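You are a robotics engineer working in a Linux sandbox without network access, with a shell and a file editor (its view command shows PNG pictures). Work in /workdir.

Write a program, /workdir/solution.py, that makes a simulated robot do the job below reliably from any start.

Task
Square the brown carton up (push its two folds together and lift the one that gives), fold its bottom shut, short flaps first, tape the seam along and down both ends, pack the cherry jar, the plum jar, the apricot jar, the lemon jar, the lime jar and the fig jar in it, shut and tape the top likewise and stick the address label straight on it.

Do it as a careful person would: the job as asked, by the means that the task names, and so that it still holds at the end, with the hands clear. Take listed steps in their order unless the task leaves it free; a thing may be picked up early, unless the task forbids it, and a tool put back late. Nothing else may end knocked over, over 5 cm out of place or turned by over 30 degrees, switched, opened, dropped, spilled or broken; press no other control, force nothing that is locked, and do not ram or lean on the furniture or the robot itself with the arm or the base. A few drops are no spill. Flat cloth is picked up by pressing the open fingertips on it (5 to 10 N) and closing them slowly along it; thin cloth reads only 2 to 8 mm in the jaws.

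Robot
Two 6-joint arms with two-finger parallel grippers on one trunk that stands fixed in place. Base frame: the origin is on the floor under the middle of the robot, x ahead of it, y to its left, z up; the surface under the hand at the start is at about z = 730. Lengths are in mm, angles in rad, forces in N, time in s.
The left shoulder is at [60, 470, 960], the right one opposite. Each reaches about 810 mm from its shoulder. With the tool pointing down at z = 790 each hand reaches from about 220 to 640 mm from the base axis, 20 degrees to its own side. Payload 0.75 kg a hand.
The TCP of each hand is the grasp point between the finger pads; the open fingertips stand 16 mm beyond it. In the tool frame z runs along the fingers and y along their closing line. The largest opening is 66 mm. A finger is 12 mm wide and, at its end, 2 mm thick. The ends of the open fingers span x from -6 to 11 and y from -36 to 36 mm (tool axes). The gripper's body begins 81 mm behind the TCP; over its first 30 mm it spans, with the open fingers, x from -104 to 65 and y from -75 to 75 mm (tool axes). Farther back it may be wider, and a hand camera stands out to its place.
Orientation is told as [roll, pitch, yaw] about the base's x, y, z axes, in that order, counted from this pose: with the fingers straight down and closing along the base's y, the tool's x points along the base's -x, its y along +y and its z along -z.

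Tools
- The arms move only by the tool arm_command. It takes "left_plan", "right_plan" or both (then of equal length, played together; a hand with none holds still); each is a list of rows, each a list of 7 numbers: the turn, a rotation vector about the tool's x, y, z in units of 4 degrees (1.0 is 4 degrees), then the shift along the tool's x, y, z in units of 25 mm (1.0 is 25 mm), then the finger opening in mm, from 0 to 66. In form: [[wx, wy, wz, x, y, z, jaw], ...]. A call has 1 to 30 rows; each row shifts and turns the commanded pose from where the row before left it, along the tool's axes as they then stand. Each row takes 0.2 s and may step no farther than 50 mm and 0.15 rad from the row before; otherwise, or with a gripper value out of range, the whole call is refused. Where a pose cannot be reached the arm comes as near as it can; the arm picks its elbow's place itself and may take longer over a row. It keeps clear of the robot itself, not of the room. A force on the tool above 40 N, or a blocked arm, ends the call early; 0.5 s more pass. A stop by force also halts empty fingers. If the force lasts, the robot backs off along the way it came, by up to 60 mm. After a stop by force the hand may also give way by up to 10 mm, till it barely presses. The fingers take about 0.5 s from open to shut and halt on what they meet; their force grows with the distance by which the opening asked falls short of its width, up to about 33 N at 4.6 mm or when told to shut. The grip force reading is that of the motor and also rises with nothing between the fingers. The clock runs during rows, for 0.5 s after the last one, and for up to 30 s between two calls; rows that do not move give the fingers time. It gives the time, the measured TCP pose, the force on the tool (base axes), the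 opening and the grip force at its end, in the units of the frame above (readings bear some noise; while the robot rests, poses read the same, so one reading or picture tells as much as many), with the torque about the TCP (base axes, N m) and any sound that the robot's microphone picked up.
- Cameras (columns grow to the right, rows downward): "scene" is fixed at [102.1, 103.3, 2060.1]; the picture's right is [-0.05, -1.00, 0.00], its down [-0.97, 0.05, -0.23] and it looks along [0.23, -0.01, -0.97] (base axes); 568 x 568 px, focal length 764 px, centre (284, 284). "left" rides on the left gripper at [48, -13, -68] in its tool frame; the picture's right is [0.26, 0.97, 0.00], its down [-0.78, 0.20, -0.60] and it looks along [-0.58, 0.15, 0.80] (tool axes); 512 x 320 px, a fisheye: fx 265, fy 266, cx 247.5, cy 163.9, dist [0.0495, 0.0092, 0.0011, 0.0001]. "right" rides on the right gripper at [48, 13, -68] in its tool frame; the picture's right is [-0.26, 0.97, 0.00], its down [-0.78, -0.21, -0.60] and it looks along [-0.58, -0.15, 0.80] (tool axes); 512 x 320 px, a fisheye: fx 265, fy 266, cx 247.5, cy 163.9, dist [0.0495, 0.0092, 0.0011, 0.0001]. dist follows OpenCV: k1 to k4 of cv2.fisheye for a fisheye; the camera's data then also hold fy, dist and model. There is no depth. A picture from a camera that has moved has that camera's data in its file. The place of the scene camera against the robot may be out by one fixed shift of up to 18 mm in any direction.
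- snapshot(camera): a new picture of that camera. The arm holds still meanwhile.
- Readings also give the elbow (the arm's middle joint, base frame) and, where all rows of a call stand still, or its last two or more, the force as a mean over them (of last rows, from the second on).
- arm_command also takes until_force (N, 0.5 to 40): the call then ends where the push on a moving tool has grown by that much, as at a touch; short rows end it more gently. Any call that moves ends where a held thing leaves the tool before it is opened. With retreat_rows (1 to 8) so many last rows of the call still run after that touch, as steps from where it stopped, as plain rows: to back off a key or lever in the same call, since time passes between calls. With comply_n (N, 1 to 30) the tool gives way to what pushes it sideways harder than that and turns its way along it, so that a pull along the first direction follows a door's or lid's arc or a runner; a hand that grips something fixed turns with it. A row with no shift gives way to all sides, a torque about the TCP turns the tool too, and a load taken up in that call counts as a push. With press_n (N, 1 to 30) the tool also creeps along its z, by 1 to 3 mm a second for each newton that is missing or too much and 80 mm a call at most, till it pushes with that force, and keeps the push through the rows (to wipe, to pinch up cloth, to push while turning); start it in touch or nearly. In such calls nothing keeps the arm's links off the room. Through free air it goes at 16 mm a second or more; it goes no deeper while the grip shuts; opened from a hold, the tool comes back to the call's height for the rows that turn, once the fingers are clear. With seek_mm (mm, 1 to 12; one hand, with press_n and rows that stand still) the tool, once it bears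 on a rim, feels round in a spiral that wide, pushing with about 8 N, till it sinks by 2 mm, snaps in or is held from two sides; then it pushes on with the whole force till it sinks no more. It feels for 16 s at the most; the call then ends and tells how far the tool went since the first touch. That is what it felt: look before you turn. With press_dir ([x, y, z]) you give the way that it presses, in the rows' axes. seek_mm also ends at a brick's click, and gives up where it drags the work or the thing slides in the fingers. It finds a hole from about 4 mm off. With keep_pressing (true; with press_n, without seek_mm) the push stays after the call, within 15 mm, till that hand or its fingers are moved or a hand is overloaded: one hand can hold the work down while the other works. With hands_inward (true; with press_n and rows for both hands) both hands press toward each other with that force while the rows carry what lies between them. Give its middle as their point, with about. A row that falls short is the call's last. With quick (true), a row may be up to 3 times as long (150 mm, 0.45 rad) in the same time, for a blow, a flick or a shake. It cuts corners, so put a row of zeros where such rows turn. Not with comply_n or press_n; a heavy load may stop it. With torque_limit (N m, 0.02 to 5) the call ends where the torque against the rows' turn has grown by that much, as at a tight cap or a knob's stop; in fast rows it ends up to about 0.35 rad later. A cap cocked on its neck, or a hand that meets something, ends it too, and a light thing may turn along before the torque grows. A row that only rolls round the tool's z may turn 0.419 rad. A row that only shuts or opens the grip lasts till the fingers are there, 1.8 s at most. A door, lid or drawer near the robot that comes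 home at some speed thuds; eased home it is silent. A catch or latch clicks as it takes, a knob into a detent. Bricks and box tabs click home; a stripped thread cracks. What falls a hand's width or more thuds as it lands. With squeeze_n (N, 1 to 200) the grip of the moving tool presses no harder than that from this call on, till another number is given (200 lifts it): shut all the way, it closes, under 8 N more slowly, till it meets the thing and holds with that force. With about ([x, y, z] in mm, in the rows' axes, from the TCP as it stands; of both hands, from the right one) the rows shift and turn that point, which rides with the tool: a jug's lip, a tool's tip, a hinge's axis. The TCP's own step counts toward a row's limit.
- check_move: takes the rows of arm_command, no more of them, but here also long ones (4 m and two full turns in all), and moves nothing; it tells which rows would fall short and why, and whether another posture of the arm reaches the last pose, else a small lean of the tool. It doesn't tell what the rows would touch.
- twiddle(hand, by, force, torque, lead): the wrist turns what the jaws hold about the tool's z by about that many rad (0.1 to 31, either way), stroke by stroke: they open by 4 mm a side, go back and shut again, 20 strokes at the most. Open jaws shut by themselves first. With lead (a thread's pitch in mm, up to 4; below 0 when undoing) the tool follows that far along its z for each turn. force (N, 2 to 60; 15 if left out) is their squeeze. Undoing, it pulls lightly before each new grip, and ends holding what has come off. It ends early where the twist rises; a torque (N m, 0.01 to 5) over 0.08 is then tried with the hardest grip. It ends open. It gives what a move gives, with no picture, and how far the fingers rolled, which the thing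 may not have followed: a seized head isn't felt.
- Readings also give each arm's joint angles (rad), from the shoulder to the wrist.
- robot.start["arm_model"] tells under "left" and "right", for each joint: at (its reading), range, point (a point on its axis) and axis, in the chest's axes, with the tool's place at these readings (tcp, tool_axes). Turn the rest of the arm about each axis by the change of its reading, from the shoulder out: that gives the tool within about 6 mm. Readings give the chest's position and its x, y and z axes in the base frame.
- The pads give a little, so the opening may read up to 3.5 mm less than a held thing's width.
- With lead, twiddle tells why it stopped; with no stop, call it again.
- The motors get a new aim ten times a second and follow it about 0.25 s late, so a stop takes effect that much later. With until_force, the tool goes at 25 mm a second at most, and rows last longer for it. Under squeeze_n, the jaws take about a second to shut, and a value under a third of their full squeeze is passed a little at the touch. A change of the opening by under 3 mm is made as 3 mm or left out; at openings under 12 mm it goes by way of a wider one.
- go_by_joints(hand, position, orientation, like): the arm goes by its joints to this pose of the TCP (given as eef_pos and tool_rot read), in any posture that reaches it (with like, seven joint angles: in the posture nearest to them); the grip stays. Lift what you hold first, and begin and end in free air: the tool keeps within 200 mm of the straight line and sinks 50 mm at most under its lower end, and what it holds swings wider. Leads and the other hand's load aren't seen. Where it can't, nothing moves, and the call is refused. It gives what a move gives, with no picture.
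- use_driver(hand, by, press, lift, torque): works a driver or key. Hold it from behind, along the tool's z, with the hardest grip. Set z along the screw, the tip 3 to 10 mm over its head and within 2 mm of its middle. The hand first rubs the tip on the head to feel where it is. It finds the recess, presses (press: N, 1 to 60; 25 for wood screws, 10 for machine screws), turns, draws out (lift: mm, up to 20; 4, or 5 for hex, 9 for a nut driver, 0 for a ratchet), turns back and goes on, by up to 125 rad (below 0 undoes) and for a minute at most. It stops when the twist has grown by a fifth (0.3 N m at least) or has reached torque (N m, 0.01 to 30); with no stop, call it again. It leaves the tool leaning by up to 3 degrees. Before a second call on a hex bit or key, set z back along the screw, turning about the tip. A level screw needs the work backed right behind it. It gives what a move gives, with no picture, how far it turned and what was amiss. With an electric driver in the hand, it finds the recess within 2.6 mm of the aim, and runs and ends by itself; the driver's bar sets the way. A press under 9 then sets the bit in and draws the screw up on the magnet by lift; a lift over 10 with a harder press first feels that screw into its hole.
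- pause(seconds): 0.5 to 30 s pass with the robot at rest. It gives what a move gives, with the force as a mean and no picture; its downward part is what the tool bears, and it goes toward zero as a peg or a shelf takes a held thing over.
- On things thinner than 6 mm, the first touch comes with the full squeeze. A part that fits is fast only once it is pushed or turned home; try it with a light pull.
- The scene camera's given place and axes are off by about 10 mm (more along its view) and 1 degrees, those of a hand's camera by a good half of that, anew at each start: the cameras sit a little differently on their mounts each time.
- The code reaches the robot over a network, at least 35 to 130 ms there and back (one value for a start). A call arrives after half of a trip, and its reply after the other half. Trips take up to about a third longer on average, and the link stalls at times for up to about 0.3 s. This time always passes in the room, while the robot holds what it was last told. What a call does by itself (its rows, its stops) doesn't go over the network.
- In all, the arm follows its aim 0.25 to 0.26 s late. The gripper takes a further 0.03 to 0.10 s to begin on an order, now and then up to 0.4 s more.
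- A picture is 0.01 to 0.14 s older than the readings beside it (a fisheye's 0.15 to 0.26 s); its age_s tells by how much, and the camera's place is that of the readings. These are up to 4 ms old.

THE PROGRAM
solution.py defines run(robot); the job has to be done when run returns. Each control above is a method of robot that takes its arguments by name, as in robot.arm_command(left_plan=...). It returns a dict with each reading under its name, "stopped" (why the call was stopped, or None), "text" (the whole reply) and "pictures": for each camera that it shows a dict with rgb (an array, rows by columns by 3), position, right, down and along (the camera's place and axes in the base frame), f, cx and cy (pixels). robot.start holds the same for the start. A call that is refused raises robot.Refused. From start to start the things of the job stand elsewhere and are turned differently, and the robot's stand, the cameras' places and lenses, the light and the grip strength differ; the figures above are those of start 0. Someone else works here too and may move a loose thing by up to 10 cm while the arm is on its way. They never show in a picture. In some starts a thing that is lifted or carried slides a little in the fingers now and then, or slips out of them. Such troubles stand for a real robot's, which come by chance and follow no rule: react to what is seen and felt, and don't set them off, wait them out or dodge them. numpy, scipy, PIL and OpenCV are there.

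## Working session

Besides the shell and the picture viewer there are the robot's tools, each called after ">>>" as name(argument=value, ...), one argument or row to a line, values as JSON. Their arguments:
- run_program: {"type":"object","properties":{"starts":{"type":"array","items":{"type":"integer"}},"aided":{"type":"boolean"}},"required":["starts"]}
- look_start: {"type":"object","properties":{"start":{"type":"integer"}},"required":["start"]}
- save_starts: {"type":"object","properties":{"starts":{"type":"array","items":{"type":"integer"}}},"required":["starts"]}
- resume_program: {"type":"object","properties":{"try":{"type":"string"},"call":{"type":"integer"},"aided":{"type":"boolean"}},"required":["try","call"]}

Start 0 reads:
time: 0.0
left_eef_pos: [387.1, 156.9, 960.5]
left_tool_rot: [0.007, 0.009, 0.0]
left_force: [0.5, -1.1, 0.1]
left_moment: [0.03, 0.04, 0.01]
left_finger_gap: 66.0
left_finger_force: 0.1
left_joint angles: [0.763, 0.36, 0.0, 1.412, 0.002, 1.382, 0.761]
left_elbow: [176.0, 359.1, 1220.0]
right_eef_pos: [323.8, -144.1, 1048.4]
right_tool_rot: [-0.009, 0.007, 0.003]
right_force: [-0.4, -0.2, 0.4]
right_moment: [0.0, -0.02, 0.03]
right_finger_gap: 66.0
right_finger_force: 0.2
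right_joint angles: [0.89, 0.213, 0.0, 1.335, 0.0, 1.606, 0.887]
right_elbow: [135.9, -376.1, 1240.9]
chest position: [-0.0, 0.1, 959.9]
chest axes: [[1.0, 0.0004, 0.0], [-0.0004, 1.0, 0.0], [0.0, 0.0, 1.0]]
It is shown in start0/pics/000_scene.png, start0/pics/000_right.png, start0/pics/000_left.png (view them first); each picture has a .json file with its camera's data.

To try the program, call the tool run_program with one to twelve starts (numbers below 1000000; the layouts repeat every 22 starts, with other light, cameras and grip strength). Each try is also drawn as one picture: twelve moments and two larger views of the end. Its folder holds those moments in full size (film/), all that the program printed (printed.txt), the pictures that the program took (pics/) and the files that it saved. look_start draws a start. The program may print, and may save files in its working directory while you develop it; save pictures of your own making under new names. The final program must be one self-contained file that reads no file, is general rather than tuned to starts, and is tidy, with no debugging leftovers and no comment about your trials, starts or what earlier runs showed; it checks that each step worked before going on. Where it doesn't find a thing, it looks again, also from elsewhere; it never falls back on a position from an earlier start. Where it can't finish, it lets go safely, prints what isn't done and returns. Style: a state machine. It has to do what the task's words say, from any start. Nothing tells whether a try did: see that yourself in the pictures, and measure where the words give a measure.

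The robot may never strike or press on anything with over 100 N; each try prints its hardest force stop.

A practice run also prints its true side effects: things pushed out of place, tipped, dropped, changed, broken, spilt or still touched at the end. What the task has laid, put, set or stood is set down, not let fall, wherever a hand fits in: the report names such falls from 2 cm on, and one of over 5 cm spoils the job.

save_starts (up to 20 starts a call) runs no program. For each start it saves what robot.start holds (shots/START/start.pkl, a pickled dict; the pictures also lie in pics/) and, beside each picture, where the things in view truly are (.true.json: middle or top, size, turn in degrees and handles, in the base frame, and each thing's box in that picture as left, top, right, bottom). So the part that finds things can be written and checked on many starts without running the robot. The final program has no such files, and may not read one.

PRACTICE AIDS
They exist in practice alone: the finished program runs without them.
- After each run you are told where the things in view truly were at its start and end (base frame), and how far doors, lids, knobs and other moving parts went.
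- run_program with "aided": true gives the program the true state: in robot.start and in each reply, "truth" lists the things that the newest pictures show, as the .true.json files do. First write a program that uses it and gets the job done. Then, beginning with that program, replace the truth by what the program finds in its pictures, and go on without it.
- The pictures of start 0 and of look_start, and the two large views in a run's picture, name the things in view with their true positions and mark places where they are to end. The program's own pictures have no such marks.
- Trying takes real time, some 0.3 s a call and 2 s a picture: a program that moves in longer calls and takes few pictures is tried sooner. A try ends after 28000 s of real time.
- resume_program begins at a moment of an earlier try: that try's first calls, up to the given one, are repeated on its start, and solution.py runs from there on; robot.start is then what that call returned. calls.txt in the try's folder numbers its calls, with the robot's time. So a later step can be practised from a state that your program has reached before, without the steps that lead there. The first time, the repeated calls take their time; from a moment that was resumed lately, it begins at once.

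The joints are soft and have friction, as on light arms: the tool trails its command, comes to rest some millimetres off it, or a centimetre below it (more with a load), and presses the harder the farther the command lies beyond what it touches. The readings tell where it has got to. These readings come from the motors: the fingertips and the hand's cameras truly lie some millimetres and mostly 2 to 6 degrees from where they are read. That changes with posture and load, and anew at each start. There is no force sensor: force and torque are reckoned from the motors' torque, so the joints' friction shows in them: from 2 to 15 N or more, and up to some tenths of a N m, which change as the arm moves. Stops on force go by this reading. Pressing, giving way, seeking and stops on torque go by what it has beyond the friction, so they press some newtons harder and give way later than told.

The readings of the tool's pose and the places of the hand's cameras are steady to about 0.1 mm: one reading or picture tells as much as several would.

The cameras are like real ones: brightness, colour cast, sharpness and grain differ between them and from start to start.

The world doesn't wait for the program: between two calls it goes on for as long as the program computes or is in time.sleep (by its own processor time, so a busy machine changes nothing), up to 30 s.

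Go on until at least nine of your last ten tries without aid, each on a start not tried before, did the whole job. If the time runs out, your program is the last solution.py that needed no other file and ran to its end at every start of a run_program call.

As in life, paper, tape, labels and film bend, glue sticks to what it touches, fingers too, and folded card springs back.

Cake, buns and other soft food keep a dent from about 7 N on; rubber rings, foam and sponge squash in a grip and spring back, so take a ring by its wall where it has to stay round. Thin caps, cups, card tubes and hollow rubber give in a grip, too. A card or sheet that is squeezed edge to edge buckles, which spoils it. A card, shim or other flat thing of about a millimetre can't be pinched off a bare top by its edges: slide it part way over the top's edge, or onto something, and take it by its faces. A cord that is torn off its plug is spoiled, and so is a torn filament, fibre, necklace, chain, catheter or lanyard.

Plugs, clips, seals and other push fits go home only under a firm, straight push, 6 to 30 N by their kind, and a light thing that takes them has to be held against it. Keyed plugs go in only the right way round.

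```bash
cd /workdir; ls -laR . | head -50; cat start0/pics/*.json; nproc; free -g; python3 -V
```

```text
.:
total 16
drwxr-xr-x  4 agent agent 4096 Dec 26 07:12 .
drwxr-xr-x 22 root  root  4096 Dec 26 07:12 ..
drwxr-xr-x  2 agent agent 4096 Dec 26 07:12 pics
drwxr-xr-x  3 agent agent 4096 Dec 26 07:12 start0

./pics:
total 8
drwxr-xr-x 2 agent agent 4096 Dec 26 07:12 .
drwxr-xr-x 4 agent agent 4096 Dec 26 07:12 ..

./start0:
total 12
drwxr-xr-x 3 agent agent 4096 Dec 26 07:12 .
drwxr-xr-x 4 agent agent 4096 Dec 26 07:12 ..
drwxr-xr-x 2 agent agent 4096 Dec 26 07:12 pics

./start0/pics:
total 940
drwxr-xr-x 2 agent agent   4096 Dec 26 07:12 .
drwxr-xr-x 3 agent agent   4096 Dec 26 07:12 ..
-rw-r--r-- 1 agent agent    270 Jan  1  1970 000_left.json
-rw-r--r-- 1 agent agent 200469 Jan  1  1970 000_left.png
-rw-r--r-- 1 agent agent    273 Jan  1  1970 000_right.json
-rw-r--r-- 1 agent agent 241108 Jan  1  1970 000_right.png
-rw-r--r-- 1 agent agent    196 Jan  1  1970 000_scene.json
-rw-r--r-- 1 agent agent 496720 Jan  1  1970 000_scene.png
{"position": [339.6, 143.8, 1028.1], "right": [-0.2566, 0.9665, 0.0095], "down": [0.7812, 0.2017, 0.5907], "along": [0.569, 0.1591, -0.8069], "f": 265.0, "cx": 247.5, "cy": 163.9, "fy": 266.0, "dist": [0.0495, 0.0092, 0.0011, 0.0001], "model": "fisheye", "age_s": 0.207}{"position": [276.0, -131.3, 1117.5], "right": [0.2522, 0.9676, -0.0105], "down": [0.7806, -0.1971, 0.5931], "along": [0.5719, -0.1577, -0.805], "f": 265.0, "cx": 247.5, "cy": 163.9, "fy": 266.0, "dist": [0.0495, 0.0092, 0.0011, 0.0001], "model": "fisheye", "age_s": 0.236}{"position": [102.1, 103.3, 2060.1], "right": [-0.0516, -0.9987, 0.0], "down": [-0.9715, 0.0502, -0.2316], "along": [0.2313, -0.012, -0.9728], "f": 764.5, "cx": 284.0, "cy": 284.0, "age_s": 0.032}2
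               total        used        free      shared  buff/cache   available
Mem:               3           0           3           0           0           3
Swap:              0           0           0
Python 3.13.15
```

View /workdir/start0/pics/000_scene.png

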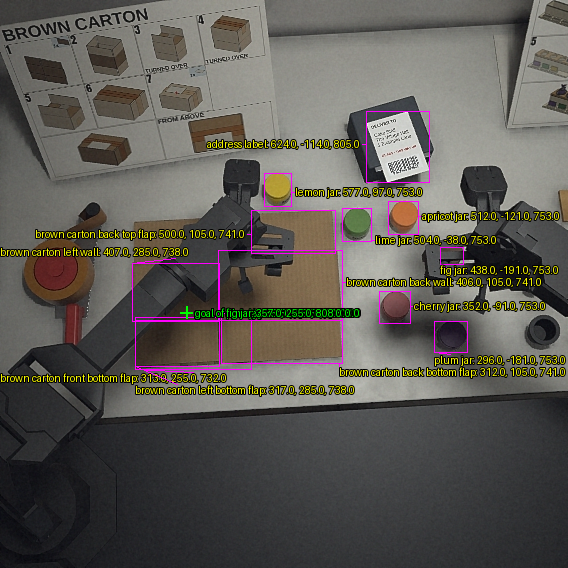

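View /workdir/start0/pics/000_left.png

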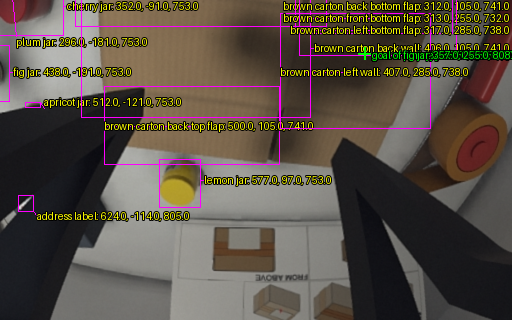

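View /workdir/start0/pics/000_right.png

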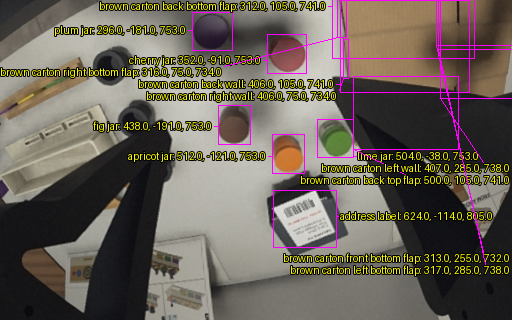

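>>> save_starts(
  starts=[0,1,2,3,4,5,6,7,8,9,10,11,12,13,14,15,16,17,18,19],
)

```text
shots/0: start.pkl, pics/000_scene.true.json, pics/000_right.true.json, pics/000_left.true.json
shots/1: start.pkl, pics/000_scene.true.json, pics/000_right.true.json, pics/000_left.true.json
shots/2: start.pkl, pics/000_scene.true.json, pics/000_right.true.json, pics/000_left.true.json
shots/3: start.pkl, pics/000_scene.true.json, pics/000_right.true.json, pics/000_left.true.json
shots/4: start.pkl, pics/000_scene.true.json, pics/000_right.true.json, pics/000_left.true.json
shots/5: start.pkl, pics/000_scene.true.json, pics/000_right.true.json, pics/000_left.true.json
shots/6: start.pkl, pics/000_scene.true.json, pics/000_right.true.json, pics/000_left.true.json
shots/7: start.pkl, pics/000_scene.true.json, pics/000_right.true.json, pics/000_left.true.json
shots/8: start.pkl, pics/000_scene.true.json, pics/000_right.true.json, pics/000_left.true.json
shots/9: start.pkl, pics/000_scene.true.json, pics/000_right.true.json, pics/000_left.true.json
shots/10: start.pkl, pics/000_scene.true.json, pics/000_right.true.json, pics/000_left.true.json
shots/11: start.pkl, pics/000_scene.true.json, pics/000_right.true.json, pics/000_left.true.json
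shots/12: start.pkl, pics/000_scene.true.json, pics/000_right.true.json, pics/000_left.true.json
shots/13: start.pkl, pics/000_scene.true.json, pics/000_right.true.json, pics/000_left.true.json
shots/14: start.pkl, pics/000_scene.true.json, pics/000_right.true.json, pics/000_left.true.json
shots/15: start.pkl, pics/000_scene.true.json, pics/000_right.true.json, pics/000_left.true.json
shots/16: start.pkl, pics/000_scene.true.json, pics/000_right.true.json, pics/000_left.true.json
shots/17: start.pkl, pics/000_scene.true.json, pics/000_right.true.json, pics/000_left.true.json
shots/18: start.pkl, pics/000_scene.true.json, pics/000_right.true.json, pics/000_left.true.json
shots/19: start.pkl, pics/000_scene.true.json, pics/000_right.true.json, pics/000_left.true.json
```

>>> save_starts(
  starts=[20,21],
)

```text
shots/20: start.pkl, pics/000_scene.true.json, pics/000_right.true.json, pics/000_left.true.json
shots/21: start.pkl, pics/000_scene.true.json, pics/000_right.true.json, pics/000_left.true.json
```

```bash
cd /workdir; ls shots/0 shots/0/pics; python3 -c "
import json,pickle
t=json.load(open('shots/0/pics/000_scene.true.json'))
for x in (t if isinstance(t,list) else t.items()): print(x)
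s=pickle.load(open('shots/0/start.pkl','rb'))
for k,v in s.items():
    if k=='pictures':
        for c,p in v.items(): print(c,{a:(b.shape if a=='rgb' else b) for a,b in p.items()})
    else: print(k,':',v)
"; pip list 2>/dev/null
```

```text
shots/0:
pics
start.pkl

shots/0/pics:
000_left.json
000_left.png
000_left.true.json
000_right.json
000_right.png
000_right.true.json
000_scene.json
000_scene.png
000_scene.true.json
('time_s', 0.0)
('things', [{'name': 'cherry jar', 'centre': [352.0, -91.0, 753.0], 'size': [48.0, 48.0, 46.0], 'yaw': 42.0, 'tilt': 0, 'foot_top_z': [730.0, 776.0], 'box': [379, 291, 410, 323]}, {'name': 'brown carton inside', 'top': [357.0, 255.0, 808.0], 'size': [198.0, 138.0], 'yaw': -90.0}, {'name': 'plum jar', 'centre': [296.0, -181.0, 753.0], 'size': [48.0, 48.0, 46.0], 'yaw': 144.0, 'tilt': 0, 'foot_top_z': [730.0, 776.0], 'box': [434, 321, 467, 352]}, {'name': 'apricot jar', 'centre': [512.0, -121.0, 753.0], 'size': [48.0, 48.0, 46.0], 'yaw': -179.0, 'tilt': 0, 'foot_top_z': [730.0, 776.0], 'box': [388, 201, 418, 234]}, {'name': 'lemon jar', 'centre': [577.0, 97.0, 753.0], 'size': [48.0, 48.0, 46.0], 'yaw': -28.0, 'tilt': 0, 'foot_top_z': [730.0, 776.0], 'box': [264, 173, 291, 206]}, {'name': 'lime jar', 'centre': [504.0, -38.0, 753.0], 'size': [48.0, 48.0, 46.0], 'yaw': -81.0, 'tilt': 0, 'foot_top_z': [730.0, 776.0], 'box': [342, 208, 371, 241]}, {'name': 'fig jar', 'centre': [438.0, -191.0, 753.0], 'size': [48.0, 48.0, 46.0], 'yaw': 176.0, 'tilt': 0, 'foot_top_z': [730.0, 776.0], 'box': [440, 247, 463, 264]}, {'name': 'address label', 'centre': [624.0, -114.0, 805.0], 'size': [76.0, 114.0, 0.0], 'yaw': -76.0, 'tilt': 0, 'foot_top_z': [804.0, 806.0], 'box': [366, 111, 429, 182]}, {'name': 'brown carton back wall', 'centre': [406.0, 105.0, 741.0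], 'moves': 'turns', 'axis': [-1.0, 0.0, 0.0], 'pivot': [406.0, 0.0, 739.0], 'now': 178.0, 'shut_open': [90.0, 0.0], 'box': [218, 250, 342, 320]}, {'name': 'brown carton back bottom flap', 'centre': [312.0, 105.0, 741.0], 'handles': [[282.0, 72.0, 741.0]], 'moves': 'turns', 'axis': [0.0, -1.0, 0.0], 'pivot': [350.0, 105.0, 741.0], 'now': 0.0, 'shut_open': [90.0, 0.0], 'box': [221, 313, 342, 363]}, {'name': 'brown carton right wall', 'centre': [406.0, 75.0, 734.0], 'moves': 'turns', 'axis': [-1.0, 0.0, 0.0], 'pivot': [406.0, 150.0, 733.0], 'now': 2.0, 'shut_open': [90.0, 0.0]}, {'name': 'brown carton right bottom flap', 'centre': [316.0, 75.0, 734.0], 'handles': [[286.0, 99.0, 734.0]], 'moves': 'turns', 'axis': [0.0, 1.0, -0.03], 'pivot': [354.0, 75.0, 734.0], 'now': -0.0, 'shut_open': [90.0, 0.0]}, {'name': 'brown carton back top flap', 'centre': [500.0, 105.0, 741.0], 'handles': [[530.0, 105.0, 741.0]], 'moves': 'turns', 'axis': [0.0, 1.0, 0.0], 'pivot': [462.0, 105.0, 741.0], 'now': 0.0, 'shut_open': [90.0, 0.0], 'box': [251, 210, 335, 253]}, {'name': 'brown carton left wall', 'centre': [407.0, 285.0, 738.0], 'moves': 'turns', 'axis': [-1.0, 0.0, 0.0], 'pivot': [407.0, 210.0, 739.0], 'now': 2.0, 'shut_open': [90.0, 0.0], 'box': [132, 263, 219, 321]}, {'name': 'brown carton front bottom flap', 'centre': [313.0, 255.0, 732.0], 'handles': [[283.0, 289.0, 732.0]], 'moves': 'turns', 'axis': [0.0, 1.0, 0.0], 'pivot': [351.0, 255.0, 732.0], 'now': 0.0, 'shut_open': [90.0, 0.0], 'box': [135, 320, 251, 369]}, {'name': 'brown carton left bottom flap', 'centre': [317.0, 285.0, 738.0], 'handles': [[287.0, 262.0, 739.0]], 'moves': 'turns', 'axis': [0.0, -1.0, 0.03], 'pivot': [355.0, 285.0, 738.0], 'now': 0.0, 'shut_open': [90.0, 0.0], 'box': [135, 317, 219, 366]}])
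stopped : None
text : time: 0.0
left_eef_pos: [387.1, 156.9, 960.5]
left_tool_rot: [0.007, 0.009, 0.0]
left_force: [0.5, -1.1, 0.1]
left_moment: [0.03, 0.04, 0.01]
left_finger_gap: 66.0
left_finger_force: 0.1
left_joint angles: [0.763, 0.36, 0.0, 1.412, 0.002, 1.382, 0.761]
left_elbow: [176.0, 359.1, 1220.0]
right_eef_pos: [323.8, -144.1, 1048.4]
right_tool_rot: [-0.009, 0.007, 0.003]
right_force: [-0.4, -0.2, 0.4]
right_moment: [0.0, -0.02, 0.03]
right_finger_gap: 66.0
right_finger_force: 0.2
right_joint angles: [0.89, 0.213, 0.0, 1.335, 0.0, 1.606, 0.887]
right_elbow: [135.9, -376.1, 1240.9]
chest position: [-0.0, 0.1, 959.9]
chest axes: [[1.0, 0.0004, 0.0], [-0.0004, 1.0, 0.0], [0.0, 0.0, 1.0]]
time : 0.0
left_eef_pos : [387.1, 156.9, 960.5]
left_tool_rot : [0.007, 0.009, 0.0]
left_force : [0.5, -1.1, 0.1]
left_moment : [0.03, 0.04, 0.01]
left_finger_gap : 66.0
left_finger_force : 0.1
left_joint angles : [0.763, 0.36, 0.0, 1.412, 0.002, 1.382, 0.761]
left_elbow : [176.0, 359.1, 1220.0]
right_eef_pos : [323.8, -144.1, 1048.4]
right_tool_rot : [-0.009, 0.007, 0.003]
right_force : [-0.4, -0.2, 0.4]
right_moment : [0.0, -0.02, 0.03]
right_finger_gap : 66.0
right_finger_force : 0.2
right_joint angles : [0.89, 0.213, 0.0, 1.335, 0.0, 1.606, 0.887]
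right_elbow : [135.9, -376.1, 1240.9]
chest position : [-0.0, 0.1, 959.9]
chest axes : [[1.0, 0.0004, 0.0], [-0.0004, 1.0, 0.0], [0.0, 0.0, 1.0]]
scene {'position': array([ 102.1,  103.3, 2060.1]), 'right': array([-0.0516, -0.9987,  0.    ]), 'down': array([-0.9715,  0.0502, -0.2316]), 'along': array([ 0.2313, -0.012 , -0.9728]), 'f': 764.5, 'cx': 284.0, 'cy': 284.0, 'age_s': 0.032, 'rgb': (568, 568, 3)}
right {'position': array([ 276. , -131.3, 1117.5]), 'right': array([ 0.2522,  0.9676, -0.0105]), 'down': array([ 0.7806, -0.1971,  0.5931]), 'along': array([ 0.5719, -0.1577, -0.805 ]), 'f': 265.0, 'cx': 247.5, 'cy': 163.9, 'fy': 266.0, 'dist': array([0.0495, 0.0092, 0.0011, 0.0001]), 'model': 'fisheye', 'age_s': 0.236, 'rgb': (320, 512, 3)}
left {'position': array([ 339.6,  143.8, 1028.1]), 'right': array([-0.2566,  0.9665,  0.0095]), 'down': array([0.7812, 0.2017, 0.5907]), 'along': array([ 0.569 ,  0.1591, -0.8069]), 'f': 265.0, 'cx': 247.5, 'cy': 163.9, 'fy': 266.0, 'dist': array([0.0495, 0.0092, 0.0011, 0.0001]), 'model': 'fisheye', 'age_s': 0.207, 'rgb': (320, 512, 3)}
arm_model : {'left': {'at': [0.76306, 0.35971, 0.0, 1.41127, 0.00157, 1.38265, 0.76114], 'range': [[-3.05433, 3.05433], [-1.81514, 1.22173], [0.0, 0.0], [0.03491, 3.10669], [-3.05433, 3.05433], [-1.8326, 2.19911], [-3.05433, 3.05433]], 'point': [[60.0, 470.0, -48.0], [60.0, 470.0, 0.0], [60.0, 470.0, 0.0], [176.6, 358.5, 259.8], [318.3, 223.0, 220.1], [389.1, 155.3, 200.2], [388.1, 156.1, 95.5]], 'axis': [[0.0, 0.0, -1.0], [0.6911, 0.7227, 0.0], [0.0, 0.0, 0.0], [0.6911, 0.7227, 0.0], [-0.7083, 0.6773, 0.1989], [0.6909, 0.7229, -0.0015], [0.0097, -0.0073, 0.9999]], 'slides': [False, False, False, False, False, False, False], 'tcp': [387.2, 156.8, 0.5], 'tool_axes': [[-1.0, 0.0008, 0.009], [0.0008, 1.0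, 0.0073], [-0.0089, 0.0073, -0.9999]]}, 'right': {'at': [0.89064, 0.21223, 0.0, 1.33465, -0.00017, 1.60623, 0.8875], 'range': [[-3.05433, 3.05433], [-1.81514, 1.22173], [0.0, 0.0], [0.03491, 3.10669], [-3.05433, 3.05433], [-1.8326, 2.19911], [-3.05433, 3.05433]], 'point': [[60.0, -470.0, -48.1], [60.0, -470.0, 0.0], [60.0, -470.0, 0.0], [136.3, -375.6, 280.7], [262.1, -220.2, 285.5], [325.0, -142.4, 287.9], [324.2, -143.4, 183.2]], 'axis': [[0.0, 0.0, 1.0], [-0.7775, 0.6289, 0.0], [0.0, 0.0, 0.0], [-0.7775, 0.6289, 0.0], [0.6287, 0.7773, 0.024], [-0.7775, 0.6289, -0.0002], [-0.0071, -0.0091, -0.9999]], 'slides': [False, False, False, False, False, False, False], 'tcp': [323.6, -144.3, 88.2], 'tool_axes': [[-1.0, -0.0024, 0.0064], [-0.0024, 1.0, -0.009], [-0.0063, -0.0091, -0.9999]]}}
```

```bash
cd /workdir; mkdir -p v; python3 -c "
from PIL import Image
im=Image.open('shots/0/pics/000_scene.png'); im.resize((1420,1420),Image.LANCZOS).save('v/a.png')
im.crop((0,0,290,190)).resize((1450,950),Image.LANCZOS).save('v/b.png')
W=Image.new('RGB',(568*3,568*2))
for k in range(4):
  for j in range(6):
    s=k*6+j
    if s<22: W.paste(Image.open(f'shots/{s}/pics/000_scene.png'),(568*(j%3),568*(j//3)))
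  W.save(f'v/m{k}.png')
"
```

```text
(no output)
```

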